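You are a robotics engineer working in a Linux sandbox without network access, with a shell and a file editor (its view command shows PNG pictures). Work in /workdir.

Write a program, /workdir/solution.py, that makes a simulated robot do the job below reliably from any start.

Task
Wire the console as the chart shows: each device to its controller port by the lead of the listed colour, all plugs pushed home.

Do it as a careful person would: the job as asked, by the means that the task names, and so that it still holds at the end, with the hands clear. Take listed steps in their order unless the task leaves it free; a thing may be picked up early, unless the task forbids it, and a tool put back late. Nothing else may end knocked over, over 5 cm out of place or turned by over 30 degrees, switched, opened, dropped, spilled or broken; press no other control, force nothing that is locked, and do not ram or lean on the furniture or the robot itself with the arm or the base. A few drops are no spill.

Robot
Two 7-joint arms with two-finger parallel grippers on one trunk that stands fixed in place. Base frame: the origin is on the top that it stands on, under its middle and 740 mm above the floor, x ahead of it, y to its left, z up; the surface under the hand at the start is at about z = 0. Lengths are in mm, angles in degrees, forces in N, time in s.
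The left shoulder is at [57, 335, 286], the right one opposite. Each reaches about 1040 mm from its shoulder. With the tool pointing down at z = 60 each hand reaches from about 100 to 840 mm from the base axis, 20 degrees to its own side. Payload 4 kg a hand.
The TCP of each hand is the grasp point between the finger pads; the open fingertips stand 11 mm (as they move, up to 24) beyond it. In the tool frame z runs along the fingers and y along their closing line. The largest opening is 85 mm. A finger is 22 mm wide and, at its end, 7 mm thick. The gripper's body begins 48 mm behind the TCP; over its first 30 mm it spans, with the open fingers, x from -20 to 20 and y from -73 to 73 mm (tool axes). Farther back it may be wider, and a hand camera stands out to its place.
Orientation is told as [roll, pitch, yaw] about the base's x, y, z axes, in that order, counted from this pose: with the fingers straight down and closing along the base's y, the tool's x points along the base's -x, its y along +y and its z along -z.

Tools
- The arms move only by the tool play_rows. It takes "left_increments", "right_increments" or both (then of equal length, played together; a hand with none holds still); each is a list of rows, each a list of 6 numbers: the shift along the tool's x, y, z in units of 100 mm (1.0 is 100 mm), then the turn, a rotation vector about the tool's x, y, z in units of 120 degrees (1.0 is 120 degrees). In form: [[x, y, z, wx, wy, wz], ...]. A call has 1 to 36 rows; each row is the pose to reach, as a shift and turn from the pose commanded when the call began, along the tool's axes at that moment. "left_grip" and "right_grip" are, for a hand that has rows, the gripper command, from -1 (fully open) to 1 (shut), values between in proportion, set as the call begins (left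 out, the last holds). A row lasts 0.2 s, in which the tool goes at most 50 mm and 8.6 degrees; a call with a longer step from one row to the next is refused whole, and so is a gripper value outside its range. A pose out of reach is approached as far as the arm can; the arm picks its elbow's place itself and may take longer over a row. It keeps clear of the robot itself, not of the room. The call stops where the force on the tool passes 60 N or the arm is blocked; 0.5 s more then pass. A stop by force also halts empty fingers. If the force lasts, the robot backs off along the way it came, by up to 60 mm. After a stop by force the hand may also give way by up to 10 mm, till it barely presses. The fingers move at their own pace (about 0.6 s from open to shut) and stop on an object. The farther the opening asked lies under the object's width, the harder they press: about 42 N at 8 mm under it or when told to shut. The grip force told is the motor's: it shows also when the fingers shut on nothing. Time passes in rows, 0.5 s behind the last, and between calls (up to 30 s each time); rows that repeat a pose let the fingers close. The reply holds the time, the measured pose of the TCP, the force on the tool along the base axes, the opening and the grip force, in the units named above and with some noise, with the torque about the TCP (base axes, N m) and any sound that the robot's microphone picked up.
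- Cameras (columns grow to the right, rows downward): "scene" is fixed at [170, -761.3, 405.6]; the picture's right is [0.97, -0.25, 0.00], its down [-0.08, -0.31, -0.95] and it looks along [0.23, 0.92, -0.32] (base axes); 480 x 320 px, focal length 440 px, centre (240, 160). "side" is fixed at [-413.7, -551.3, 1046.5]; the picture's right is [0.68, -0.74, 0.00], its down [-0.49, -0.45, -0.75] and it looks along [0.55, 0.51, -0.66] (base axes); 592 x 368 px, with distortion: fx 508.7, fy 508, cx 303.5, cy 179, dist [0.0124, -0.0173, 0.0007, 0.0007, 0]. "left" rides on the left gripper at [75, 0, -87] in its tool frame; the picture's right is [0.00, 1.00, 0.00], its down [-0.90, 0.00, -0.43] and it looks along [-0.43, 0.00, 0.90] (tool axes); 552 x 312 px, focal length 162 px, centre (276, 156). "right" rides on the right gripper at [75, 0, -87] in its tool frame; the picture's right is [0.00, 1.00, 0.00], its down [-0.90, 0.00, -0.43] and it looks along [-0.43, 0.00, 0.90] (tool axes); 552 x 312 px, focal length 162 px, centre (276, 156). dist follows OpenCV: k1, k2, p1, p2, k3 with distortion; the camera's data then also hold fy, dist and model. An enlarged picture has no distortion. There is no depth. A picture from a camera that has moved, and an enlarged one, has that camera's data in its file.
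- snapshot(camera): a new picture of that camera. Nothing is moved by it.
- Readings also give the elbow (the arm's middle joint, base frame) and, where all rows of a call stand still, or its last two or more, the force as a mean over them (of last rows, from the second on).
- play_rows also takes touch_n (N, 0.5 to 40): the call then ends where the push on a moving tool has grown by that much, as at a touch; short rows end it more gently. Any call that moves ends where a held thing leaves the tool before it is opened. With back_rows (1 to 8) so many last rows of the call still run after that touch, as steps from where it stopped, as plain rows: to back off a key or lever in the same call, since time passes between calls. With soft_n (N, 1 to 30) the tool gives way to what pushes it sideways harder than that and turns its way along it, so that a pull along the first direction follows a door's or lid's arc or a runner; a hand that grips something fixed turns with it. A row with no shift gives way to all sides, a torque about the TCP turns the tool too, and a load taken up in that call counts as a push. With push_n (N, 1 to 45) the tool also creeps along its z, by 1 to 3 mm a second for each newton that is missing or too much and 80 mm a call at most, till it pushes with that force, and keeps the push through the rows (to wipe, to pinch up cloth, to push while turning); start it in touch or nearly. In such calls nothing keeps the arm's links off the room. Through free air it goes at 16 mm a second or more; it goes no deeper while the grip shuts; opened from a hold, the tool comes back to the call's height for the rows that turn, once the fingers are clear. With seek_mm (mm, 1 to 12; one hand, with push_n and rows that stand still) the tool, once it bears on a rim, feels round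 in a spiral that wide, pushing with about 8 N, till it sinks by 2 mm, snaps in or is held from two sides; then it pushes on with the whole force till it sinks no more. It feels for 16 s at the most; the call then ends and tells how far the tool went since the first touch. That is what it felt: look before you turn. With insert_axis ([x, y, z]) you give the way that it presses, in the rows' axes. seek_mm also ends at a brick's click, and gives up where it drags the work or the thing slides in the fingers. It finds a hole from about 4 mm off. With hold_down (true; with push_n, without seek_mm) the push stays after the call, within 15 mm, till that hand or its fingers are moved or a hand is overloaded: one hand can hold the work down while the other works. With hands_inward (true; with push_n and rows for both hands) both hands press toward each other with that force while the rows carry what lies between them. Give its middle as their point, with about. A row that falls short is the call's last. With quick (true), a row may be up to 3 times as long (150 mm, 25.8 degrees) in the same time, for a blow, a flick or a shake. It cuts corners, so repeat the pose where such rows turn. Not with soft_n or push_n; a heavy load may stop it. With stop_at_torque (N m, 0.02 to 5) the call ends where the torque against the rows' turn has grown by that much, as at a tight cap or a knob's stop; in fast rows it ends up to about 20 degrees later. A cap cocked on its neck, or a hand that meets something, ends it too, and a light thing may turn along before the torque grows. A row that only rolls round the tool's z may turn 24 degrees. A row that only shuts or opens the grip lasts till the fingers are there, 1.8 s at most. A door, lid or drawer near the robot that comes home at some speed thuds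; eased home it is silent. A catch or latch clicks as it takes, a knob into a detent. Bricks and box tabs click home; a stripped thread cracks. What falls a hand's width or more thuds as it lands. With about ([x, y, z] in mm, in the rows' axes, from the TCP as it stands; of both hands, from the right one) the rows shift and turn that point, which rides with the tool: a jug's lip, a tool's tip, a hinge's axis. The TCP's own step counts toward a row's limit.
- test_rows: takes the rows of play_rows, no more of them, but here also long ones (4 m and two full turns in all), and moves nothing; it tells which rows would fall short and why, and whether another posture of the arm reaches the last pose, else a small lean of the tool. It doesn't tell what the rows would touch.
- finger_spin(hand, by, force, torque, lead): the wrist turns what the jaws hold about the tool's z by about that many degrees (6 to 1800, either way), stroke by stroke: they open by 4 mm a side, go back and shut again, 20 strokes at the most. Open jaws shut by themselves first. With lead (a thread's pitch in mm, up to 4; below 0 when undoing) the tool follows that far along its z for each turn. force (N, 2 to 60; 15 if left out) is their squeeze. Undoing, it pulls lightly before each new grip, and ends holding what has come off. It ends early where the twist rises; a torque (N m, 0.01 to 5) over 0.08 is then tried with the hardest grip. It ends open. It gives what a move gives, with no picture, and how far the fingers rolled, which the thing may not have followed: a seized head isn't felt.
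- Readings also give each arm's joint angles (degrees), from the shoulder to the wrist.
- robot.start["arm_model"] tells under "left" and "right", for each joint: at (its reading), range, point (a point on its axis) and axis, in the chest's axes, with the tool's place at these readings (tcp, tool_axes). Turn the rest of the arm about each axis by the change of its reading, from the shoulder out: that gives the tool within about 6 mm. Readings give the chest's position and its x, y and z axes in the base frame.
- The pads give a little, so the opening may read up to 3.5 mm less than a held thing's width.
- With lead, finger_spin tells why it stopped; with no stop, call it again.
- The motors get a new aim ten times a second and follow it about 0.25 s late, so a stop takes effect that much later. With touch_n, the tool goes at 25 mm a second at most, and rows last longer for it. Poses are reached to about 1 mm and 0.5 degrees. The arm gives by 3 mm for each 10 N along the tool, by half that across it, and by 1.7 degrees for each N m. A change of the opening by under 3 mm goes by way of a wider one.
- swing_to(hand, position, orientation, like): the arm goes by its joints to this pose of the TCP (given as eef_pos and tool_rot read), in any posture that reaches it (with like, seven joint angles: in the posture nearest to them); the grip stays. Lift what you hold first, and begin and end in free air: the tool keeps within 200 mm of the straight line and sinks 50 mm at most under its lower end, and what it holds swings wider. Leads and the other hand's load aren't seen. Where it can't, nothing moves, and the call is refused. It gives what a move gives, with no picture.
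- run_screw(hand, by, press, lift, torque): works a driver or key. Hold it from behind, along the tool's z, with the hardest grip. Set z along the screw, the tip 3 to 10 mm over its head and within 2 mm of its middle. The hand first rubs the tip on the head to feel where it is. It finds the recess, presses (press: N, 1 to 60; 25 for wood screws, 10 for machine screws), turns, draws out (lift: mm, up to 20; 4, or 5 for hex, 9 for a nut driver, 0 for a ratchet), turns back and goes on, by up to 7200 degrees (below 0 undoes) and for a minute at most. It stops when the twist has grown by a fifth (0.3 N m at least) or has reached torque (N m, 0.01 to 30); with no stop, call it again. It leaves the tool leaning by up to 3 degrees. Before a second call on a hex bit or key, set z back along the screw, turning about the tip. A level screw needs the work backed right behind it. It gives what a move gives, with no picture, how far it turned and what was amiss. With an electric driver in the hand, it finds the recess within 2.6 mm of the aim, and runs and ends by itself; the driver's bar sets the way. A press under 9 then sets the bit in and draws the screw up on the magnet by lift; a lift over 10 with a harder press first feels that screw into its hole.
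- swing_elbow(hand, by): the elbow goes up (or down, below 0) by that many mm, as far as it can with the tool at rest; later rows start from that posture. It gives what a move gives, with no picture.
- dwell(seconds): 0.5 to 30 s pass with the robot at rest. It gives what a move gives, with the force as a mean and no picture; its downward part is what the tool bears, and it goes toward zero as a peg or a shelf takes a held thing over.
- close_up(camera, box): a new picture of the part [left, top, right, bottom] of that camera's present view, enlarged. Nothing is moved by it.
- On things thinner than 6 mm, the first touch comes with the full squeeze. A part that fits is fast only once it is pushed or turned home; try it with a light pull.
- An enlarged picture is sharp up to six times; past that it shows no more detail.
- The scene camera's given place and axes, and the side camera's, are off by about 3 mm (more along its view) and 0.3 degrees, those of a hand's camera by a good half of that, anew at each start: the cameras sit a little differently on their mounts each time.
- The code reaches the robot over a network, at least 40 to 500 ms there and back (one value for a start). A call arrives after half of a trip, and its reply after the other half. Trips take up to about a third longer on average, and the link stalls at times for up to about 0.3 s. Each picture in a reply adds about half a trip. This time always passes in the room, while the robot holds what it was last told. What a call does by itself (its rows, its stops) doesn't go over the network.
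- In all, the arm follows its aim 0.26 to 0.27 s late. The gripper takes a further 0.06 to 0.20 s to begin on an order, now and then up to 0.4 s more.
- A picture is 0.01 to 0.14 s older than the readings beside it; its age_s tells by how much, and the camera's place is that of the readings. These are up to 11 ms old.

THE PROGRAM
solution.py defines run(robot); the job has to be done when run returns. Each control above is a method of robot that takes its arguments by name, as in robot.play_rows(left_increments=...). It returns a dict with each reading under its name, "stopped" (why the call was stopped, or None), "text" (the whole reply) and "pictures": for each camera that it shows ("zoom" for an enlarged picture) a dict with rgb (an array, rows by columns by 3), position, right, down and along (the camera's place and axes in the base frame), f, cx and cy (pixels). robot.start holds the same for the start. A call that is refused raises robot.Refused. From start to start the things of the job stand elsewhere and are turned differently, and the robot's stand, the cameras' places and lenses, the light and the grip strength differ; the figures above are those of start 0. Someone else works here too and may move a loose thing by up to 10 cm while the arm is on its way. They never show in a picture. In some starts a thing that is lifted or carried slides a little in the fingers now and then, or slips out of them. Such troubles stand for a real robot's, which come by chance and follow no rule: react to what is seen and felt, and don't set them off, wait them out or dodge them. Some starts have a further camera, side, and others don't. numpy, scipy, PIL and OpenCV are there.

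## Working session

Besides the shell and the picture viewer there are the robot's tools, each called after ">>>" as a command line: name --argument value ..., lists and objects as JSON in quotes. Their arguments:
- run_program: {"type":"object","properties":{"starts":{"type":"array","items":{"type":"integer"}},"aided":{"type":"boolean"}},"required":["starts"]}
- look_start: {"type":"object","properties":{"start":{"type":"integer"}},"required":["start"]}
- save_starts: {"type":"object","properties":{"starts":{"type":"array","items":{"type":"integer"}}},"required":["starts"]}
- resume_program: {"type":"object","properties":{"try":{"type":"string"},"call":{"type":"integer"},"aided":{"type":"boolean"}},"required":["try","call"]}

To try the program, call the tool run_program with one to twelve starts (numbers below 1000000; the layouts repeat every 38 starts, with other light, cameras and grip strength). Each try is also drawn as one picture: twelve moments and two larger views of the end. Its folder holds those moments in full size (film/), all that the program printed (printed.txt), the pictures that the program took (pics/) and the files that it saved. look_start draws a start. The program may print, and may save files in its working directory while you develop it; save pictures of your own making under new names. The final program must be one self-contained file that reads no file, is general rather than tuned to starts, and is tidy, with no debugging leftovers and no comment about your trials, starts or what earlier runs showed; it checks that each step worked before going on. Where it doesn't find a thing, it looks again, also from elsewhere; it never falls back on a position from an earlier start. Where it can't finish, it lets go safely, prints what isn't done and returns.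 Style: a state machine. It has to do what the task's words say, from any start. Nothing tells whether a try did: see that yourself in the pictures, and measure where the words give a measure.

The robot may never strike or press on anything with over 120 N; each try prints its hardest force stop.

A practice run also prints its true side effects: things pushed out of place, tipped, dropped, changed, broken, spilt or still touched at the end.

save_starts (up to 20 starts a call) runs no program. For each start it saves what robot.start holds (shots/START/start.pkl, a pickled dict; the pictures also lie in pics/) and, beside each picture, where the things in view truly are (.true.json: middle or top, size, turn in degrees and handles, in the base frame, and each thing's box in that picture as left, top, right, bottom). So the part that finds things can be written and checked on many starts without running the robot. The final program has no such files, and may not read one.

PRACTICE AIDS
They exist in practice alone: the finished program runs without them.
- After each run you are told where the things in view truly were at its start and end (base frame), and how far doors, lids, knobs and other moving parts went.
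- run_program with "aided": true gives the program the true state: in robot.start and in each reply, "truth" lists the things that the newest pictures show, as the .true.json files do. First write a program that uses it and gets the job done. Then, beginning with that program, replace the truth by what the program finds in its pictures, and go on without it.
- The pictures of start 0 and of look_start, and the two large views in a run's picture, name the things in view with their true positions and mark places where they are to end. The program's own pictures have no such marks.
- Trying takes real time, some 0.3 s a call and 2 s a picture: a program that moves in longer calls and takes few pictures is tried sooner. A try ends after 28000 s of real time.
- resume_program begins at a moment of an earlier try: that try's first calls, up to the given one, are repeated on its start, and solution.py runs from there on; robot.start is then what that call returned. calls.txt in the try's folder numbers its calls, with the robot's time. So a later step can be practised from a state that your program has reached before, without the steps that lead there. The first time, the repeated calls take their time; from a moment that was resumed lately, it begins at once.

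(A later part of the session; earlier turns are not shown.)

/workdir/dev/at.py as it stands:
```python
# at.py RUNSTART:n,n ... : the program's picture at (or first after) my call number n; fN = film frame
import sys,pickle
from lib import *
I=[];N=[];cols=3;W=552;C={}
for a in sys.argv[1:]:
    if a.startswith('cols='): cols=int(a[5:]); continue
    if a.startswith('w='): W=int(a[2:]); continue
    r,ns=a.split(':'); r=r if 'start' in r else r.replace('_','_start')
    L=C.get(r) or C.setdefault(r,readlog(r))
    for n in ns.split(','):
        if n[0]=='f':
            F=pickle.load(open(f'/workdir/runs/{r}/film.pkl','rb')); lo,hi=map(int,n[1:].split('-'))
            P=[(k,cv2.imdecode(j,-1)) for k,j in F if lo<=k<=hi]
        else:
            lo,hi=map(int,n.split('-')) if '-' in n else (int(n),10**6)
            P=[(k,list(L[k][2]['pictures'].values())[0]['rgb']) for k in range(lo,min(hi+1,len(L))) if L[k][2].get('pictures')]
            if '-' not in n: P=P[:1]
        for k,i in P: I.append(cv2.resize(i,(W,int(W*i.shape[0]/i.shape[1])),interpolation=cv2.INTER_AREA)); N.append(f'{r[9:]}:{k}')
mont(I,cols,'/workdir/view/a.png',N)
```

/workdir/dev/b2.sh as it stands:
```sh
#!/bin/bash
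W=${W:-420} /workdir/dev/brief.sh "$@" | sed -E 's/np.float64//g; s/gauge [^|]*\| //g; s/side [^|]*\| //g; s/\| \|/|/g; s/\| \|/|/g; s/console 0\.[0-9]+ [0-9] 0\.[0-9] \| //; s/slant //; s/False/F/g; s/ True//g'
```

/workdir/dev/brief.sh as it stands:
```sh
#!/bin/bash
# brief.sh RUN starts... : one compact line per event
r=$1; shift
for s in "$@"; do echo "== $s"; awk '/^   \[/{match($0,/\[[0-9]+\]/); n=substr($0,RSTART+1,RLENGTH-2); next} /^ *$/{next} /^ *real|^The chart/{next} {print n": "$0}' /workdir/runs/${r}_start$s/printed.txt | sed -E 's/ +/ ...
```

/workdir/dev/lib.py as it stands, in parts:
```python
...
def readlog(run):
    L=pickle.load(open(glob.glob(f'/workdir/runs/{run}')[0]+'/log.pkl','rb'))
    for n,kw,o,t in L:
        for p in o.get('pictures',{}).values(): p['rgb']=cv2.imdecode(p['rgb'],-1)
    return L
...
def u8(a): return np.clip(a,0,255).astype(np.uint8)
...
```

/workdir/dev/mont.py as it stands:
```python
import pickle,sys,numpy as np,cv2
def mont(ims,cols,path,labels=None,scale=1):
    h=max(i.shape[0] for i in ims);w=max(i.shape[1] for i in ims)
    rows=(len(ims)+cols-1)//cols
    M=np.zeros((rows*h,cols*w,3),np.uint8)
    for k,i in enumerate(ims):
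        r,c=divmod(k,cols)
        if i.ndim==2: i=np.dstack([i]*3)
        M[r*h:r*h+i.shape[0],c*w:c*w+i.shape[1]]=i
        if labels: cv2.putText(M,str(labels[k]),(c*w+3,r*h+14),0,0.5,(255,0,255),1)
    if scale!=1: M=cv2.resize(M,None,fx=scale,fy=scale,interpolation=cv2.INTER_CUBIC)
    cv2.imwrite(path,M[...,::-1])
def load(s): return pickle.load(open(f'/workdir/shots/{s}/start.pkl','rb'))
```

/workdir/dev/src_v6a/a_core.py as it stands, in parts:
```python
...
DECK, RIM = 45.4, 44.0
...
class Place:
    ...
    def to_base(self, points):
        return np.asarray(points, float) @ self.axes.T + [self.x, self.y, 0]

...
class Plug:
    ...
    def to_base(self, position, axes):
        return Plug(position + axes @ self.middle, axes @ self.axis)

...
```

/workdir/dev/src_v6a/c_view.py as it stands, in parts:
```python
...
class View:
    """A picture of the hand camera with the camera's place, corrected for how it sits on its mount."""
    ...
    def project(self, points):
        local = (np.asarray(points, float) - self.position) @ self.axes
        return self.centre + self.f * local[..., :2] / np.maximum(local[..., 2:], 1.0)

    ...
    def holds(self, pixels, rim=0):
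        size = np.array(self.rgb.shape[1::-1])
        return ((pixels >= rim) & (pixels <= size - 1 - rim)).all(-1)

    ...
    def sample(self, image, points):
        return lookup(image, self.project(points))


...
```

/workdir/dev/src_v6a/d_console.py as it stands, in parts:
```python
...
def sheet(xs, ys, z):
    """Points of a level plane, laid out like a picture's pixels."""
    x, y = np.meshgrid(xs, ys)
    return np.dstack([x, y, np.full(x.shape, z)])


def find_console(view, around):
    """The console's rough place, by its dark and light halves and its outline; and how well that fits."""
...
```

View /workdir/view/a.png

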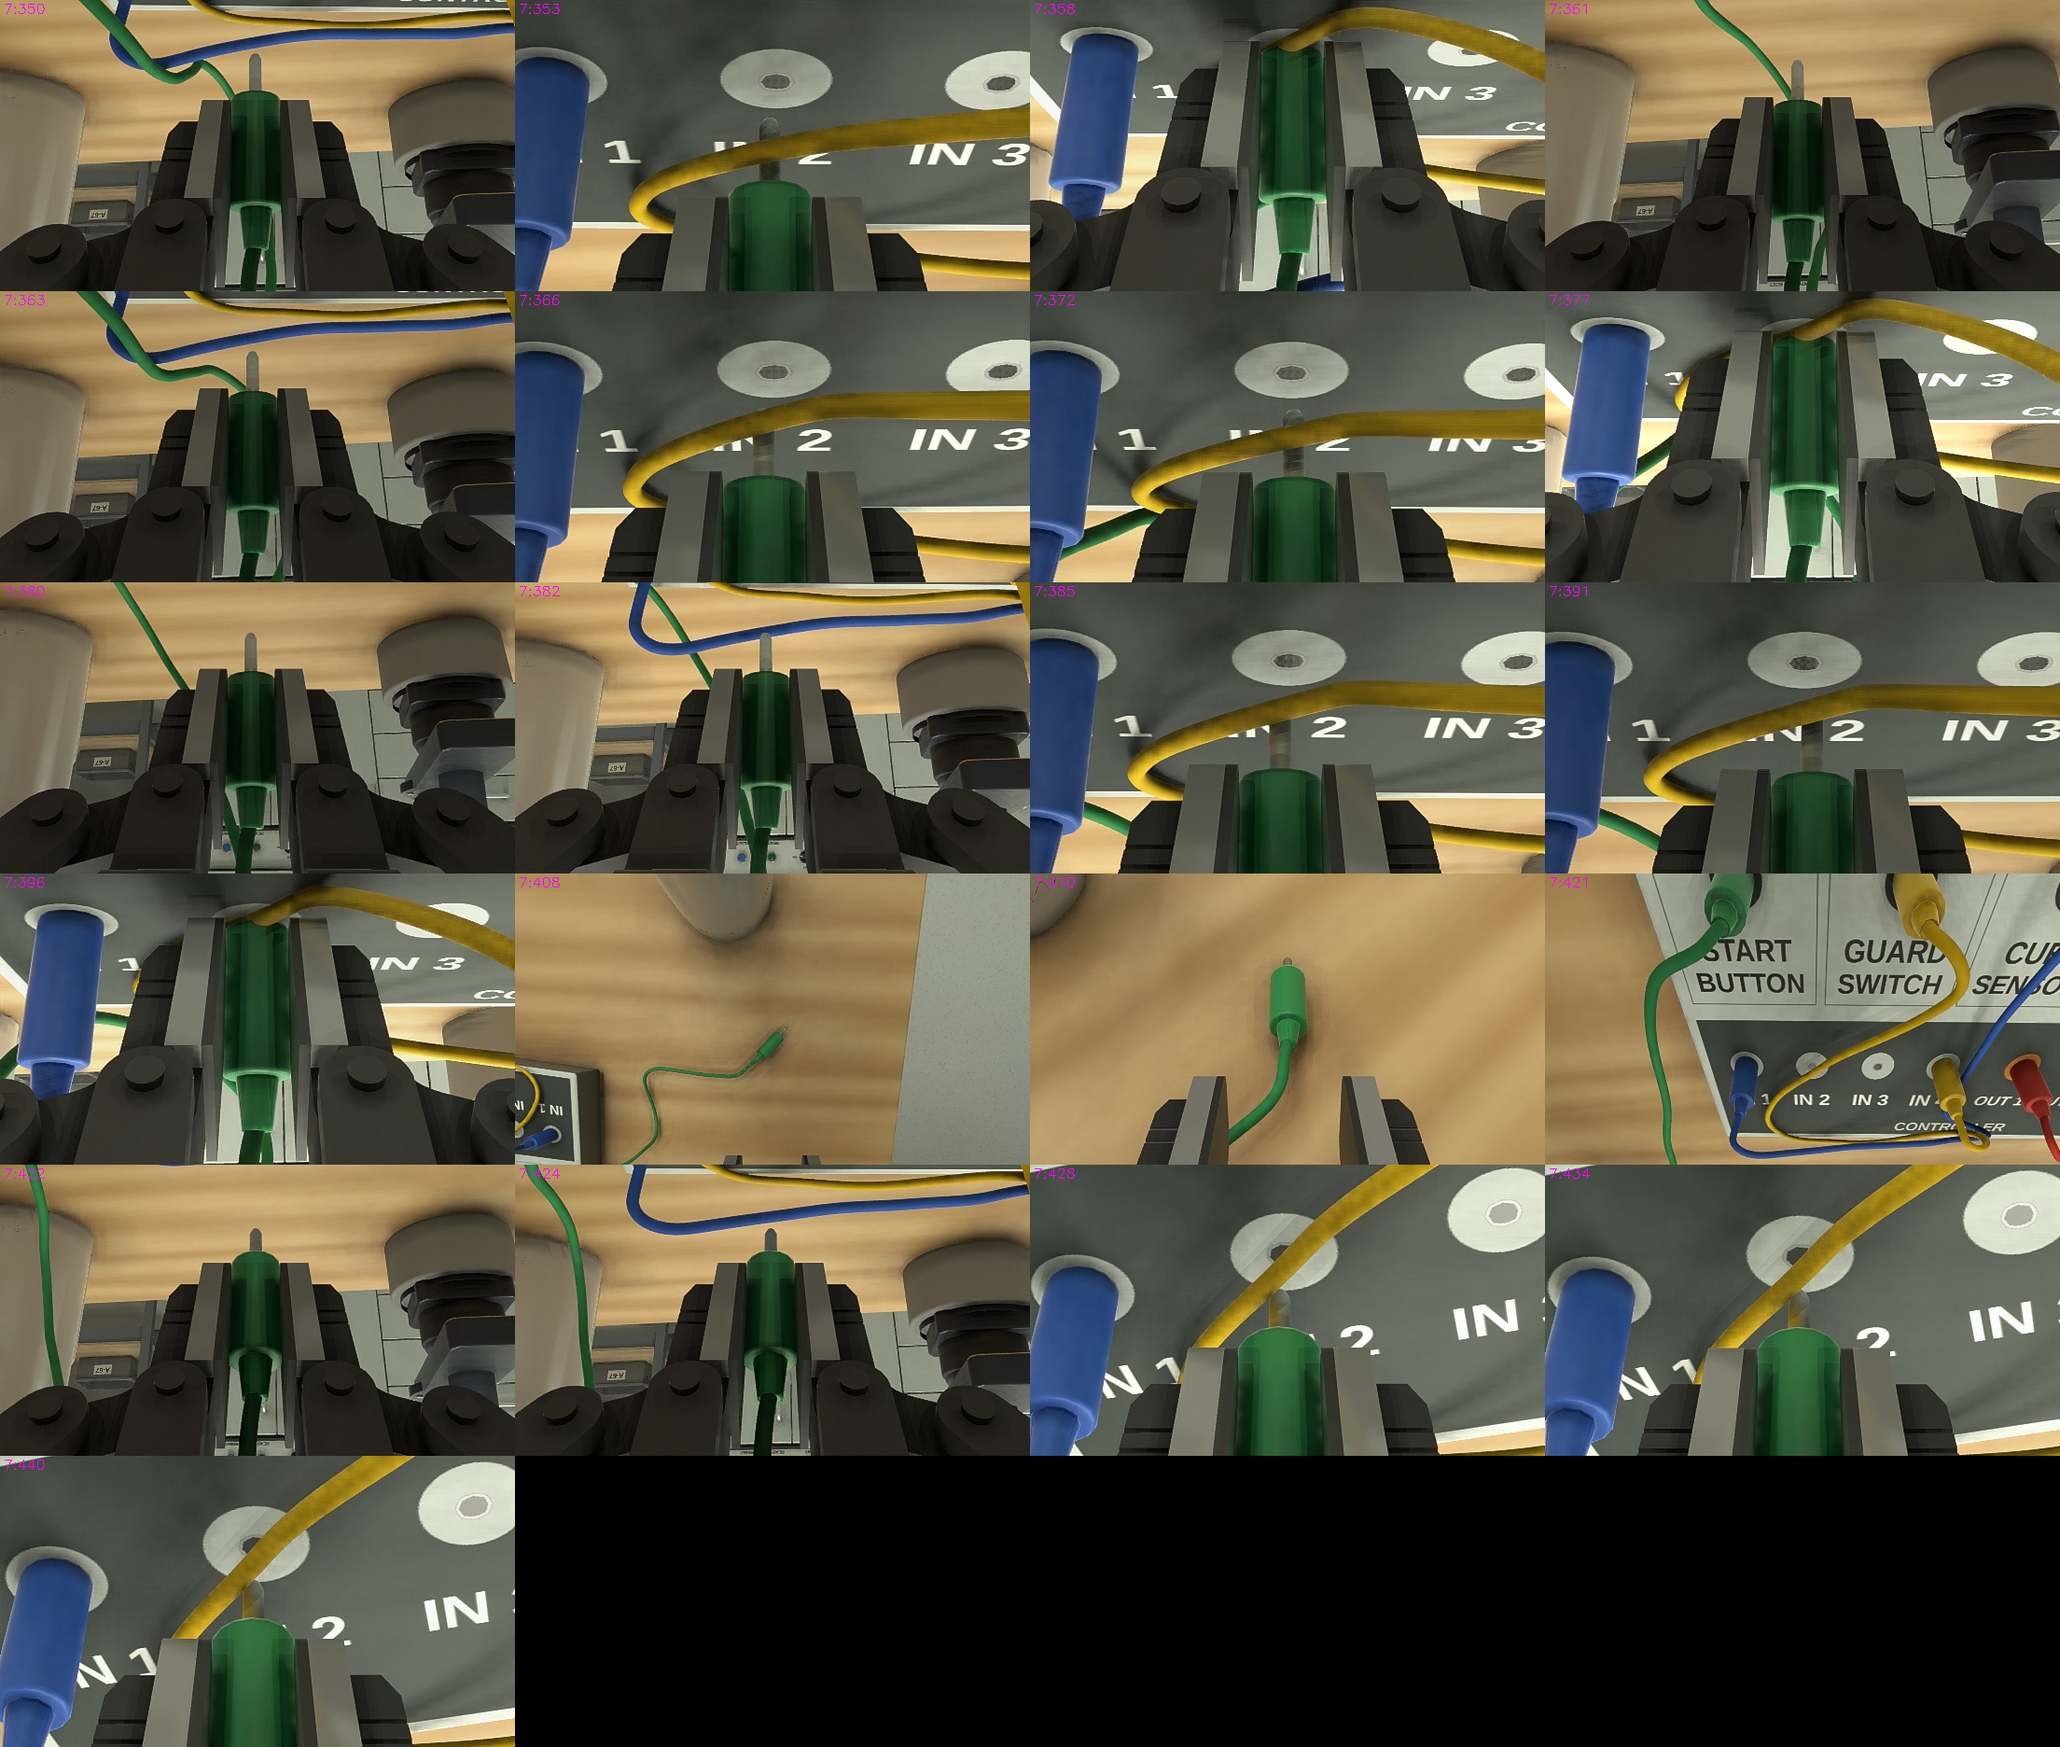

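```bash
cd /workdir/dev; python3 at.py 017_7:441-460 017_1:315-330 cols=3 w=640; for s in 5 8 22 6 3 9; do W=900 ./b2.sh 017 $s | grep -E "==|swept|!!|F \||Some|Unplug|heights" | sed -E 's/detour 0.6 \| //g; s/found \[[^]]*\]//' | cut -c1-520; done
```

```text
== 5
184: T yellow at [-322 -11] 35 c193  | ring {} | swept F | ring {} | swept F | ring {} | feel 4.3 | thrust 6 7.1 [-0.7 0.6] | depth 17.9 [0.1 1] 0.7 | seat 0.0 0.3 0.3 | HOME IN 4. | 
317: T green at [-424 -79] 30 c274  | feel -0.0 [-0.9 -0.2] | thrust 6 0.3 [1.1 -0.1] | thrust 4 6.0 [-1.6 -0.5] | depth 14.2 [-1.1 -0.2] 1.1 F | seat 1.5 0.31 0.24 | swept F | feel 0.0 [-0.4 -0.1] | thrust 6 0.4 [1.3 -0.3] | thrust 4 5.4 [-0.6 -0.7] | depth 13.2 [-0.5 -0.6] 0.7 | seat 0.0 0.39 0.39 | HOME IN 2. | console 0.67 4 1.1 | heights [(1.0), (-2.0), (-2.0), (0.0), (-2.0), (0.0), (-2.0), (1.0), (-1.0), (1.0)]
== 8
87: T red at [-249 -59] 50 c456  | landing BUZZER [340 -80] -29 | ring {} | swept F | ring {} | feel 3.7 | thrust 6 4.8 [-0.3 -0.7] | depth 14.4 [-0.5 -0] 1.5 | seat 4.0 0.21 0.12 | HOME BUZZER. | 
182: T yellow at [-295 -121] 42 c192  | swept | swept F | feel 1.4 [-0.6 1.1] | thrust 6 1.7 [0.1 -1.2] | thrust 4 8.9 [-2.9 1.1] | depth 15.5 [-2.1 1.2] 1.0 | seat 0.25 0.33 0.33 | HOME GUARD SWITCH. | 
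311: T green at [-369 -148] 35 c182  | detour 1.0 | feel 4.3 | thrust 6 8.3 [-0.9 -0.1] | depth 14.5 [-0.3 0.1] 0.9 | seat -0.75 0.38 0.38 | HOME IN 2. | heights [(2.0), (3.0), (-1.0), (-1.0), (0.0), (-1.0), (-1.0), (0.0), (-1.0), (0.0)]
== 22
102: !! 'approach': the hand has no room at the red plug. | 
141: T yellow at [139 -206] 50 c480  | ring {} | swept F | ring {} | feel 3.6 | thrust 6 7.6 [-0.3 0.4] | depth 14.5 [-0.2 0.3] 1.3 | seat 0.25 0.27 0.27 | HOME GUARD SWITCH. | 
175: !! 'approach': the hand has no room at the red plug. | 
181: T blue at [-178 277] 35 c394  | landing CUBE SENSOR [-260 40] -180 | ring {} | swept F | ring {} | swept F | ring {} | feel 1.3 [-0.2 0.1] | thrust 6 5.8 [0.7 1.2] | depth 14.7 [-0.7 0.9] 1.6 | seat 4.25 0.39 0.32 | Something lies under the blue plug in CUBE SENSOR. | landing CUBE SENSOR [160 -200] -56 | detour 1.0 | detour 1.6 | swept F | feel -0.7 [10.4 -0.3] | feel -0.9 [7.3 -0.6] | thrust 6 -0.7 [-3.3 0.1] | thrust 4 5.5 [-10.7 1.5] | depth 13.4 [-10.4 1.6] 0.7 | seat -0.25 0.43 0.43 | HOME CUBE SENSOR. | 
312: !! 'approach': the hand has no room at the red plug. | 
318: T green at [-230 177] 35 c182  | landing START BUTTON [-360 100] 166 | ring {} | swept F | ring {} | swept F | ring {} | feel 1.8 [-0.2 0] | thrust 6 5.2 [-1.3 0.2] | depth 14.4 [-1 0.1] 0.7 | seat -2.0 0.27 0.27 | HOME START BUTTON. | 
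413: !! 'approach': the hand has no room at the red plug. | 
439: T red at [-426 12] 30 c241  | landing BUZZER [200 -200] -72 | ring {} | swept F | ring {} | feel 5.8 | depth 12.5 [0.7 0.7] 1.0 F | seat 1.5 0.33 0.3 | ring {} | swept F | ring {} | swept F | feel 4.9 | depth 14.8 [0.5 0.5] 0.5 | seat 0.0 0.39 0.39 | HOME BUZZER. | 
510: T red at [184 -167] 50 c319  | feel 1.9 [-2.3 -0.7] | thrust 6 6.3 [1 0.9] | depth 15.2 [-0.5 0.3] 1.4 | seat 0.0 0.43 0.43 | HOME OUT 1. | console 0.68 2 1.7 | heights [(2.0), (2.0), (2.0), (-2.0), (-2.0), (0.0), (-2.0), (1.0), (-1.0), (0.0)]
== 6
120: T red at [183 -223] 50 c164  | swept F | swept F | feel -1.4 [12.1 -0.1] | feel -1.3 [8.2 -0.1] | thrust 6 -1.0 [-4.1 0.1] | thrust 4 2.5 [-8.6 -3.6] | gauge 0.4 [8.1 -0.3 -13.3] 26
163: !! 'gauge': the hand has no room at OUT 1. | laying 1 [380 -0] 1 95 | drift 7 | 
292: T blue at [-340 -10] 35 c151  | detour 1.0 | detour 1.6 | ring {} | swept F | feel 6.1 | depth 16.1 [-0.1 -0.1] 0.9 F | seat 1.5 0.4 0.39 | ring {} | swept F | feel 4.6 | depth 15.0 [0 -0.7] 0.5 | seat 1.0 0.38 0.38 | HOME IN 1. | 
374: T green at [-379 -187] 30 c309  | feel 4.3 | thrust 6 7.0 [-0.6 0] | depth 15.6 [0.5 0.3] 0.6 | seat 8.75 0.3 0.24 | Something lies under the green plug in IN 2. | swept F | swept F | feel 2.3 [-0.7 -0.6] | thrust 6 6.7 [-0.3 -0.5] | depth 16.5 [-0.2 -0.1] 0.4 | seat -1.0 0.31 0.31 | HOME IN 2. | heights [(3.0), (2.0), (0.0), (0.0), (-1.0), (0.0), (-1.0), (2.0), (-1.0), (0.0)]
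== 3
85: T red at [-275 -40] 50 c240  | landing BUZZER [360 -40] -19 | ring {} | swept F | ring {} | feel 3.4 | thrust 6 6.6 [-0.3 0.5] | depth 14.6 [0.3 0.5] 1.0 | seat 0.25 0.35 0.35 | HOME BUZZER. | 
168: T yellow at [-363 -117] 30 c221  | landing GUARD SWITCH [-320 -60] -159 | detour 1.0 | ring {} | swept F | swept F | ring {} | feel 1.0 [0.3 -0.1] | thrust 6 1.3 [-0.7 -0.8] | thrust 4 7.8 [-1.9 -1.6] | depth 14.6 [-1.6 -1.8] 0.3 | seat 0.0 0.29 0.29 | HOME GUARD SWITCH. | 
341: T green at [-343 -79] 35 c256  | detour 1.0 | detour 1.6 | feel 4.2 | thrust 6 7.9 [0.1 -0.4] | depth 15.2 [-0.1 -0.2] 1.1 | seat -0.25 0.4 0.4 | HOME IN 2. | heights [(2.0), (1.0), (-2.0), (0.0), (-1.0), (0.0), (-2.0), (0.0), (-1.0), (0.0)]
== 9
84: T red at [-266 -96] 35 c129  | landing BUZZER [300 -100] -39 | ring {} | swept F | ring {} | feel 4.2 | thrust 6 7.8 [-0.3 0.9] | depth 18.5 [0.2 1.2] 0.2 | seat 0.0 0.3 0.3 | HOME BUZZER. | detour 1.0 | 
206: T yellow at [-342 -81] 35 c115  | detour 1.0 | detour 1.6 | ring {} | swept F | ring {} | swept F | ring {} | feel 0.6 [1.9 -0.5] | feel 0.5 [1.5 -0.3] | thrust 6 3.3 [-2.2 0.1] | thrust 4 8.1 [-1.5 2.1] | depth 16.2 [-1.9 1.5] 1.6 | seat 6.0 0.26 0.14 | HOME IN 4. | console 0.69 4 2.6 | 
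251: T blue at [-345 155] 35 c168  | landing CUBE SENSOR [260 40] 0 | swept F | swept F | feel 4.5 | depth 18.2 [0.5 -0.7] 0.7 | seat 0.25 0.37 0.37 | HOME CUBE SENSOR. | 
436: T green at [-395 36] 35 c234  | feel 3.7 | thrust 6 7.3 [-0.8 0.1] | depth 17.2 [-0.2 0.1] 0.7 | seat 0.0 0.39 0.39 | HOME IN 2. | console 0.69 4 2.3 | heights [(1.0), (2.0), (1.0), (0.0), (-2.0), (0.0), (-2.0), (1.0), (-1.0), (0.0)]
```

View /workdir/view/a.png

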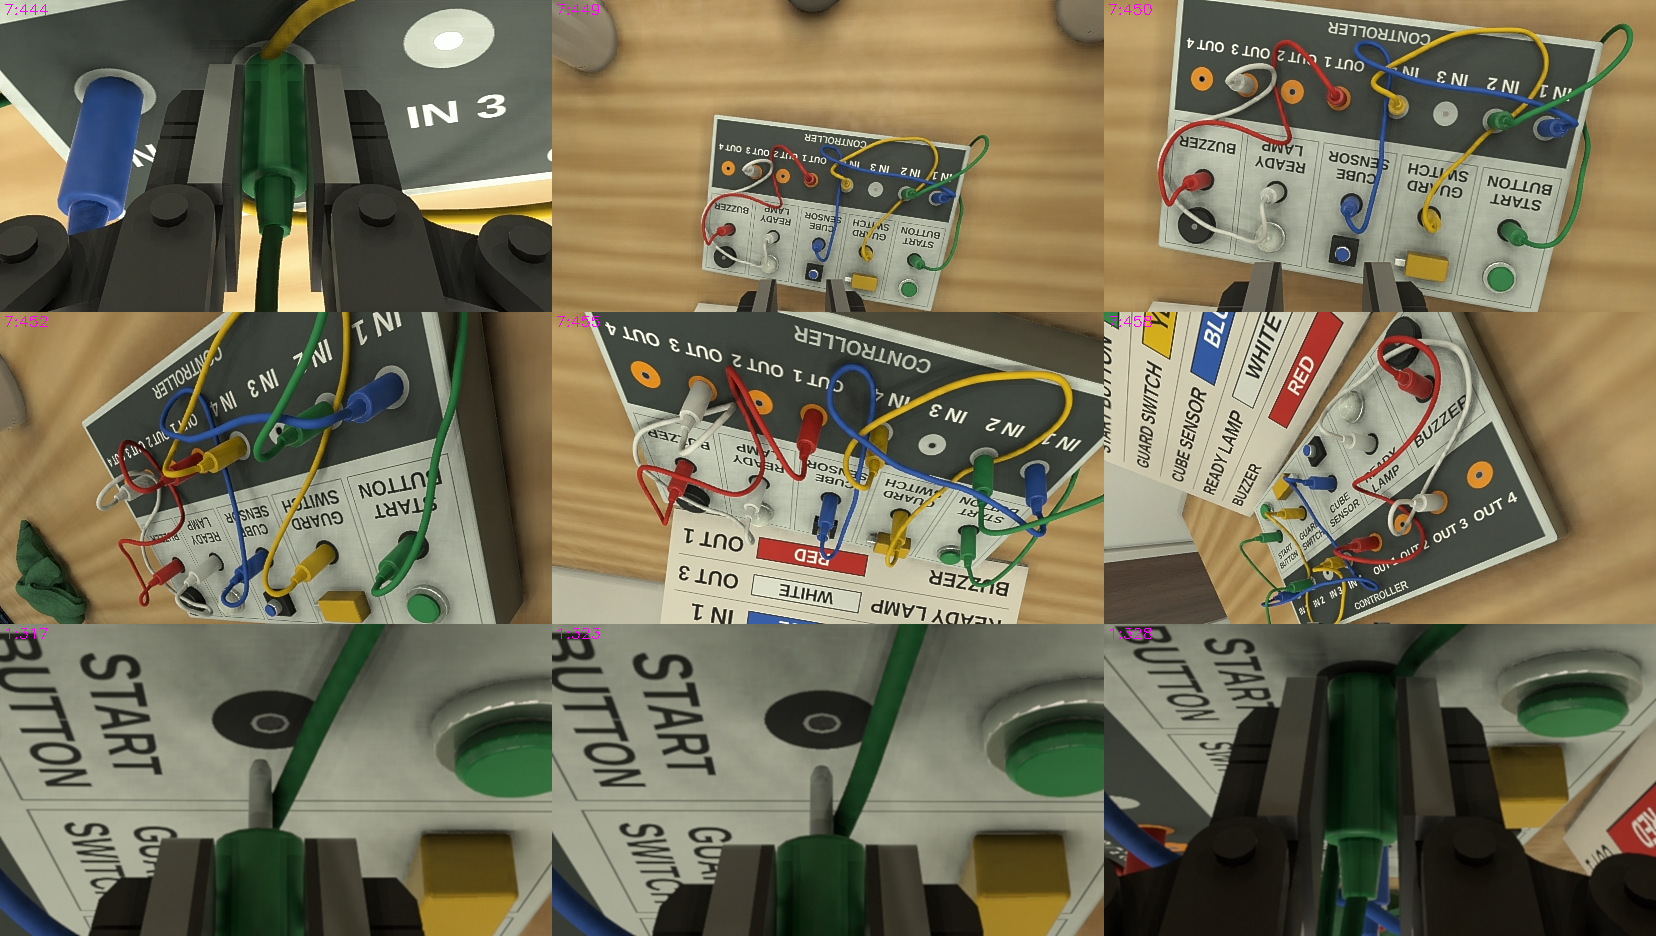

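```bash
cd /workdir/dev; cat > surv.py <<'EOF'
# surv.py RUN starts: the near survey pictures, turned to the console's frame
import sys,re
from lib import *
run=sys.argv[1]; I=[];N=[]
for s in sys.argv[2:]:
    r=f'{run}_start{s}'; L=readlog(r); lines=open(f'/workdir/runs/{r}/printed.txt').read().split('\n')
    n=0; homes=0; got=[]; want=False
    for l in lines:
        m=re.match(r'   \[(\d+)\]',l)
        if m: n=int(m.group(1))
        if 'is home' in l: homes+=1; want=True
        if l.startswith('   console') and want: got.append((n,homes)); want=False
    for n,h in got[-5:]+[got[-1]]*(5-len(got)):
        p=list(L[n-1][2]['pictures'].values())[0]; v0=View(p,np.zeros(6),np.full(3,200.)); c,_=find_console(v0,v0.position[:2])
        v=View(list(L[n][2]['pictures'].values())[0],np.zeros(6),np.full(3,200.))
        P=c.to_base(sheet(np.arange(-220,220,1.1),np.arange(130,-150,-1.1),DECK+10))
        im=np.where(v.holds(v.project(P))[...,None],v.sample(v.rgb,P),v0.sample(v0.rgb,P))
        I.append(u8(im)); N.append(f'{s}:{n}')
mont(I,5,'/workdir/view/a.png',N)
EOF
python3 surv.py 017 5 8 22 6 1 3 7 9
```

```text
(no output)
```

View /workdir/view/a.png

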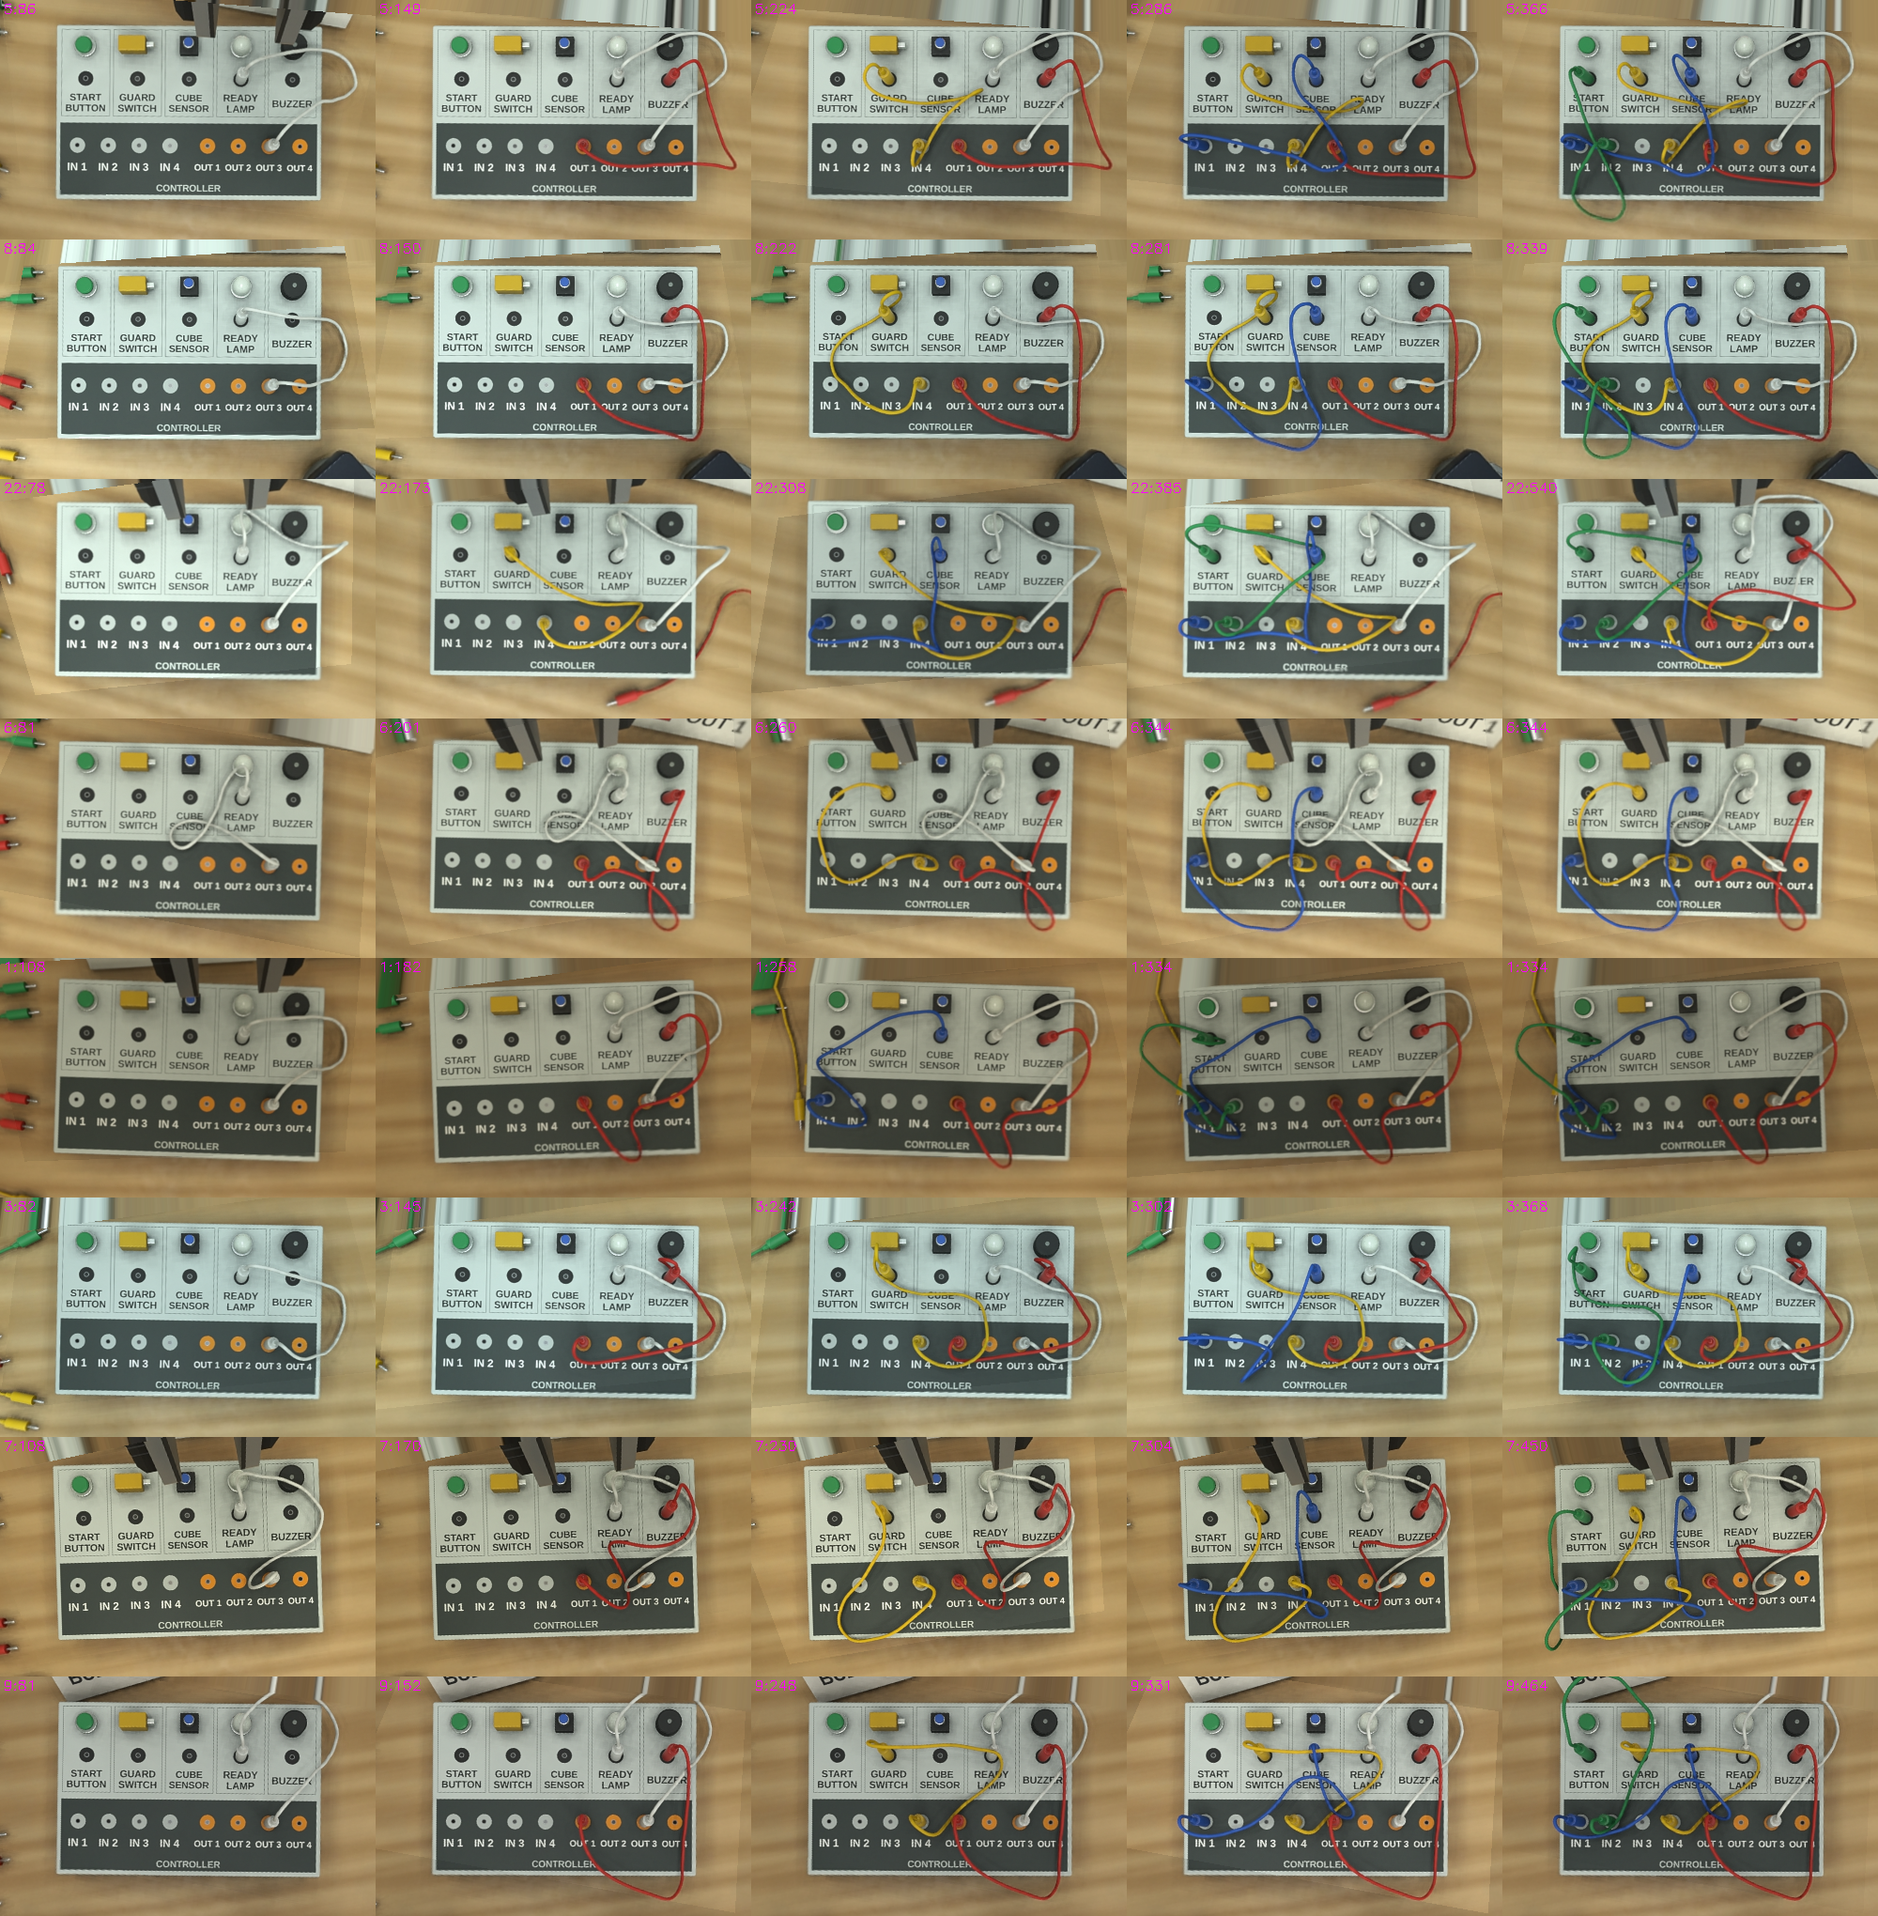

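```bash
cd /workdir/dev; grep -E '^   \[(44[1-8]|4[4-9]|5[0-3])\]' ../runs/017_start7/printed.txt | cut -c1-420 | sed -E 's/q \[[^]]*\]//'; grep -E '^   \[(7[4-9]|8[0-3])\]' ../runs/017_start1/printed.txt | cut -c1-220 | sed -E 's/q \[[^]]*\]//'; python3 - <<'EOF'
from lib import *
L=readlog('017_start7'); print(L[443][2]['text']); print(L[442][2]['text'][-500:])
EOF
```

```text
   [44] t=112.3 (1) play_ l [320.2, -47.6, 145.0] F [-0.1, -0.5, -0.4] w 12.9 
   [45] close_up
   [46] t=115.7 (3) play_ l [321.0, -48.6, 126.1] F [-0.1, 0.4, -1.0] w 12.9 
   [47] t=117.6 (3) play_ l [321.6, -48.4, 97.7] F [0.4, -0.4, 0.1] w 12.9 
   [48] close_up
   [49] t=119.1 (2) play_ l [321.4, -48.4, 94.6] F [-0.4, 0.4, 1.3] w 12.9 
   [50] t=121.2 (3) play_ l [322.0, -47.6, 85.1] F [0.9, -0.6, -0.9] w 12.9  stopped in row 7 (left hand): the force on the tool changed by as much as was asked; the commanded pose now lies on the row's line, as far along as th
   [51] t=123.1 (3) play_ l [322.5, -48.1, 72.0] F [-1.8, 2.3, 22.6] w 12.9  heard: snap
   [52] close_up
   [53] t=125.0 (2) play_ l [322.5, -48.0, 72.0] F [0.9, 0.0, 0.3] w 21.5 
   [441] t=1000.4 (2) play_ l [291.7, 114.6, 98.1] F [-0.4, -0.9, -0.9] w 12.8 
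   [442] t=1002.6 (5) play_ l [291.1, 114.5, 87.5] F [1.2, 0.3, -1.1] w 12.8  stopped in row 7 (left hand): the force on the tool changed by as much as was asked; the commanded pose now lies on the row's line, as far along as th
   [443] t=1004.5 (5) play_ l [291.4, 114.1, 78.7] F [-2.0, 3.0, 24.6] w 12.8  heard: snap
   [444] close_up
   [445] t=1007.1 (3) play_ l [291.3, 113.9, 81.1] F [0.0, 0.4, 0.3] w 21.9 
   [446] t=1008.6 (1) play_ l [305.5, 109.1, 112.0] F [-0.5, -0.7, -0.9] w 21.9 
   [447] t=1009.9 (1) play_ l [304.6, 108.8, 186.6] F [0.7, 0.7, 0.2] w 21.9 
   [448] t=1018.8 (4) swing l [339.4, 25.9, 327.5] F [-0.1, 0.5, 0.3] w 21.9 
   [74] t=180.7 (2) play_ l [235.6, -129.4, 94.7] F [0.5, 0.0, 0.2] w 13.1 
   [75] t=182.6 (2) play_ l [237.4, -129.7, 86.7] F [-0.8, -0.2, -0.9] w 13.1  stopped in row 7 (left hand): the force on the tool changed by as much as was asked; the commanded pose now l
   [76] t=184.4 (3) play_ l [237.1, -129.7, 84.0] F [1.0, 0.6, 4.7] w 13.1 
   [77] t=186.2 (3) play_ l [236.2, -130.1, 77.3] F [-2.5, 4.8, 21.9] w 13.1 
   [78] close_up
   [79] t=188.2 (2) play_ l [235.2, -129.6, 77.2] F [0.2, -0.2, -0.7] w 21.6  heard: snap
   [80] t=189.4 (1) play_ l [236.1, -130.1, 72.1] F [-0.3, -0.2, -0.3] w 21.6 
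   [81] t=190.4 (1) play_ l [236.1, -129.9, 72.4] F [0.1, 0.5, 1.0] w 12.7 
   [82] t=192.2 (4) play_ l [235.7, -129.7, 71.4] F [-2.6, 6.7, 27.4] w 12.7 
   [83] close_up
time_s: 1004.5
left_eef_pos: [291.4, 114.1, 78.7]
left_tool_rot: [-0.3, -20.0, 157.2]
left_force: [-2.0, 3.0, 24.6]
left_mean force: [-1.67, 1.68, 17.15]
left_wrist_torque: [0.21, 0.23, 0.01]
left_grip_width: 12.8
left_finger_force: 28.6
left_joint angles: [37.2, 35.1, -1.1, 110.8, -5.3, 53.5, -11.5]
left_elbow: [255.2, 189.8, 629.7]
right_eef_pos: [225.1, -328.7, 458.6]
right_tool_rot: [12.0, -9.2, -52.9]
right_force: [-1.0, 0.1, -0.3]
right_mean force: [0.07, 0.02, 0.06]
right_wrist_torque: [0.01, -0.06, 0.01]
right_grip_width: 85.2
right_finger_force: 0.0
right_joint angles: [1.6, -30.0, 0.5, 100.1, 0.6, 94.9, 127.0]
right_elbow: [-148.7, -340.7, 650.7]
left joints allow a turn about the tool's z of: [270.0, -230.0]
chest position: [-0.1, -0.1, 285.8]
chest axes: [[1.0, 0.0, 0.0002], [0.0, 1.0, 0.0001], [-0.0002, -0.0001, 1.0]]
heard: snap
t_torque: [-0.03, 0.02, 0.0]
right_grip_width: 85.2
right_finger_force: 0.0
right_joint angles: [1.6, -30.0, 0.5, 100.1, 0.5, 94.9, 127.0]
right_elbow: [-148.7, -340.7, 650.7]
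left joints allow a turn about the tool's z of: [270.0, -230.0]
chest position: [-0.0, -0.1, 285.8]
chest axes: [[1.0, 0.0, 0.0], [0.0, 1.0, 0.0], [0.0, 0.0, 1.0]]
stopped in row 7 (left hand): the force on the tool changed by as much as was asked; the commanded pose now lies on the row's line, as far along as the tool got
```

```bash
cd /workdir/dev; cat > t_reb.py <<'EOF'
import re,sys,glob
for f in sorted(glob.glob(f'/workdir/runs/{sys.argv[1]}_start*/printed.txt')):
    L=open(f).read().split('\n'); out=[]
    for i,l in enumerate(L):
        if 'is home' in l:
            mv=lambda ls:[x for x in ls if re.match(r'   \[\d+\] t=',x)]
            a=mv(L[:i])[-1]; b=mv(L[i:])[0]
            z=lambda x: float(re.search(r'l \[[^,]*, [^,]*, ([^\]]*)\]',x).group(1)); F=lambda x: float(re.search(r'F \[[^,]*, [^,]*, ([^\]]*)\]',x).group(1))
            out.append(f"{l.split(' in ')[1][:5]}:{z(b)-z(a):.1f}({F(a):.0f})")
    print(f.split('/')[-2],*out)
EOF
python3 t_reb.py 017; python3 t_reb.py 015
```

```text
017_start1 READY:0.0(25) OUT 3:0.0(29) BUZZE:0.2(26) OUT 1:0.0(26) CUBE :0.0(25) IN 1.:-0.1(24) IN 2.:0.0(25) START:1.0(28)
017_start22 READY:0.0(28) OUT 3:0.0(29) IN 4.:-0.1(28) GUARD:-0.1(27) CUBE :0.2(28) IN 1.:0.0(27) START:0.0(27) IN 2.:0.0(27) BUZZE:0.0(28) OUT 1:0.0(26)
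017_start3 OUT 3:0.0(25) READY:0.0(26) BUZZE:-0.1(27) OUT 1:-0.1(27) GUARD:0.0(25) IN 4.:0.0(26) CUBE :-0.3(26) IN 1.:-0.1(24) START:0.0(28) IN 2.:0.0(24)
017_start5 READY:0.1(19) OUT 3:-0.1(24) BUZZE:0.1(22) OUT 1:0.0(25) GUARD:0.0(22) IN 4.:0.0(21) CUBE :-0.1(21) IN 1.:0.0(21) START:0.0(19) IN 2.:0.2(29)
017_start6 OUT 3:0.0(21) READY:-0.1(22) BUZZE:0.0(25) OUT 1:0.0(18) GUARD:0.0(22) IN 4.:0.2(24) CUBE :0.2(26) IN 1.:0.0(24) START:0.0(24) IN 2.:-0.1(25)
017_start7 READY:0.0(23) OUT 3:0.1(22) BUZZE:0.1(23) OUT 1:0.1(27) IN 4.:0.0(21) GUARD:-0.2(23) CUBE :0.0(24) IN 1.:0.0(25) START:0.3(24) IN 2.:2.4(25)
017_start8 OUT 3:0.0(26) READY:0.0(28) BUZZE:0.3(28) OUT 1:0.1(28) IN 4.:-0.1(27) GUARD:1.0(28) CUBE :0.3(27) IN 1.:0.0(26) START:0.0(27) IN 2.:0.1(30)
017_start9 READY:-0.1(26) OUT 3:0.0(24) BUZZE:-0.1(23) OUT 1:-0.1(23) GUARD:0.0(22) IN 4.:0.1(24) CUBE :0.0(20) IN 1.:-0.1(23) START:0.2(22) IN 2.:0.1(22)
015_start0 READY:-0.1(-0) OUT 3:-0.2(1) IN 4.:0.1(2) GUARD:0.0(-0) BUZZE:0.0(0) OUT 1:0.0(1) IN 1.:0.0(1) CUBE :0.0(2) IN 2.:-0.1(0) START:0.2(-0)
015_start12 OUT 3:-0.1(0) READY:-0.1(1) BUZZE:-0.1(1) OUT 1:-0.1(1) GUARD:0.0(1) IN 4.:0.1(0) IN 1.:-0.1(1) CUBE :0.4(0) START:-0.1(1) IN 2.:0.1(2)
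015_start2 READY:-0.1(0) OUT 3:0.0(1) BUZZE:-0.2(2) OUT 1:-0.1(1) GUARD:-0.1(0) IN 4.:0.0(0) CUBE :0.0(0) IN 1.:-0.5(0) START:0.4(0) IN 2.:-0.2(1)
015_start22 READY:-0.2(0) OUT 3:0.1(-0) BUZZE:0.0(0) OUT 1:0.1(1) IN 4.:-0.1(2) GUARD:-1.0(4) CUBE :0.0(1) IN 1.:0.0(2) START:0.8(-0) IN 2.:-0.1(1)
015_start4 OUT 3:0.0(-1) READY:-0.2(1) BUZZE:0.1(1) OUT 1:-0.1(0) GUARD:0.0(0) IN 4.:-0.1(1) IN 1.:-0.1(-0) CUBE :-0.1(1) START:-0.3(3) IN 2.:0.1(1)
015_start5 READY:0.0(0) OUT 3:0.0(0) BUZZE:-0.1(1) OUT 1:0.0(1) GUARD:-0.1(1) IN 4.:0.0(1) IN 1.:-0.1(1) IN 2.:0.1(0) START:0.0(1)
015_start6 OUT 3:-0.1(1) READY:0.0(1) BUZZE:-0.2(1) GUARD:-0.1(2) IN 4.:0.0(1) OUT 1:-0.1(1) CUBE :0.5(0) IN 1.:-0.1(1) IN 2.:-0.4(3) START:-0.1(0)
015_start8 OUT 3:-0.1(0) READY:0.0(0) BUZZE:0.9(2) GUARD:-0.1(1) IN 4.:-0.1(-1) IN 1.:-0.1(0) CUBE :0.0(0) START:0.1(1) IN 2.:-0.1(2)
```

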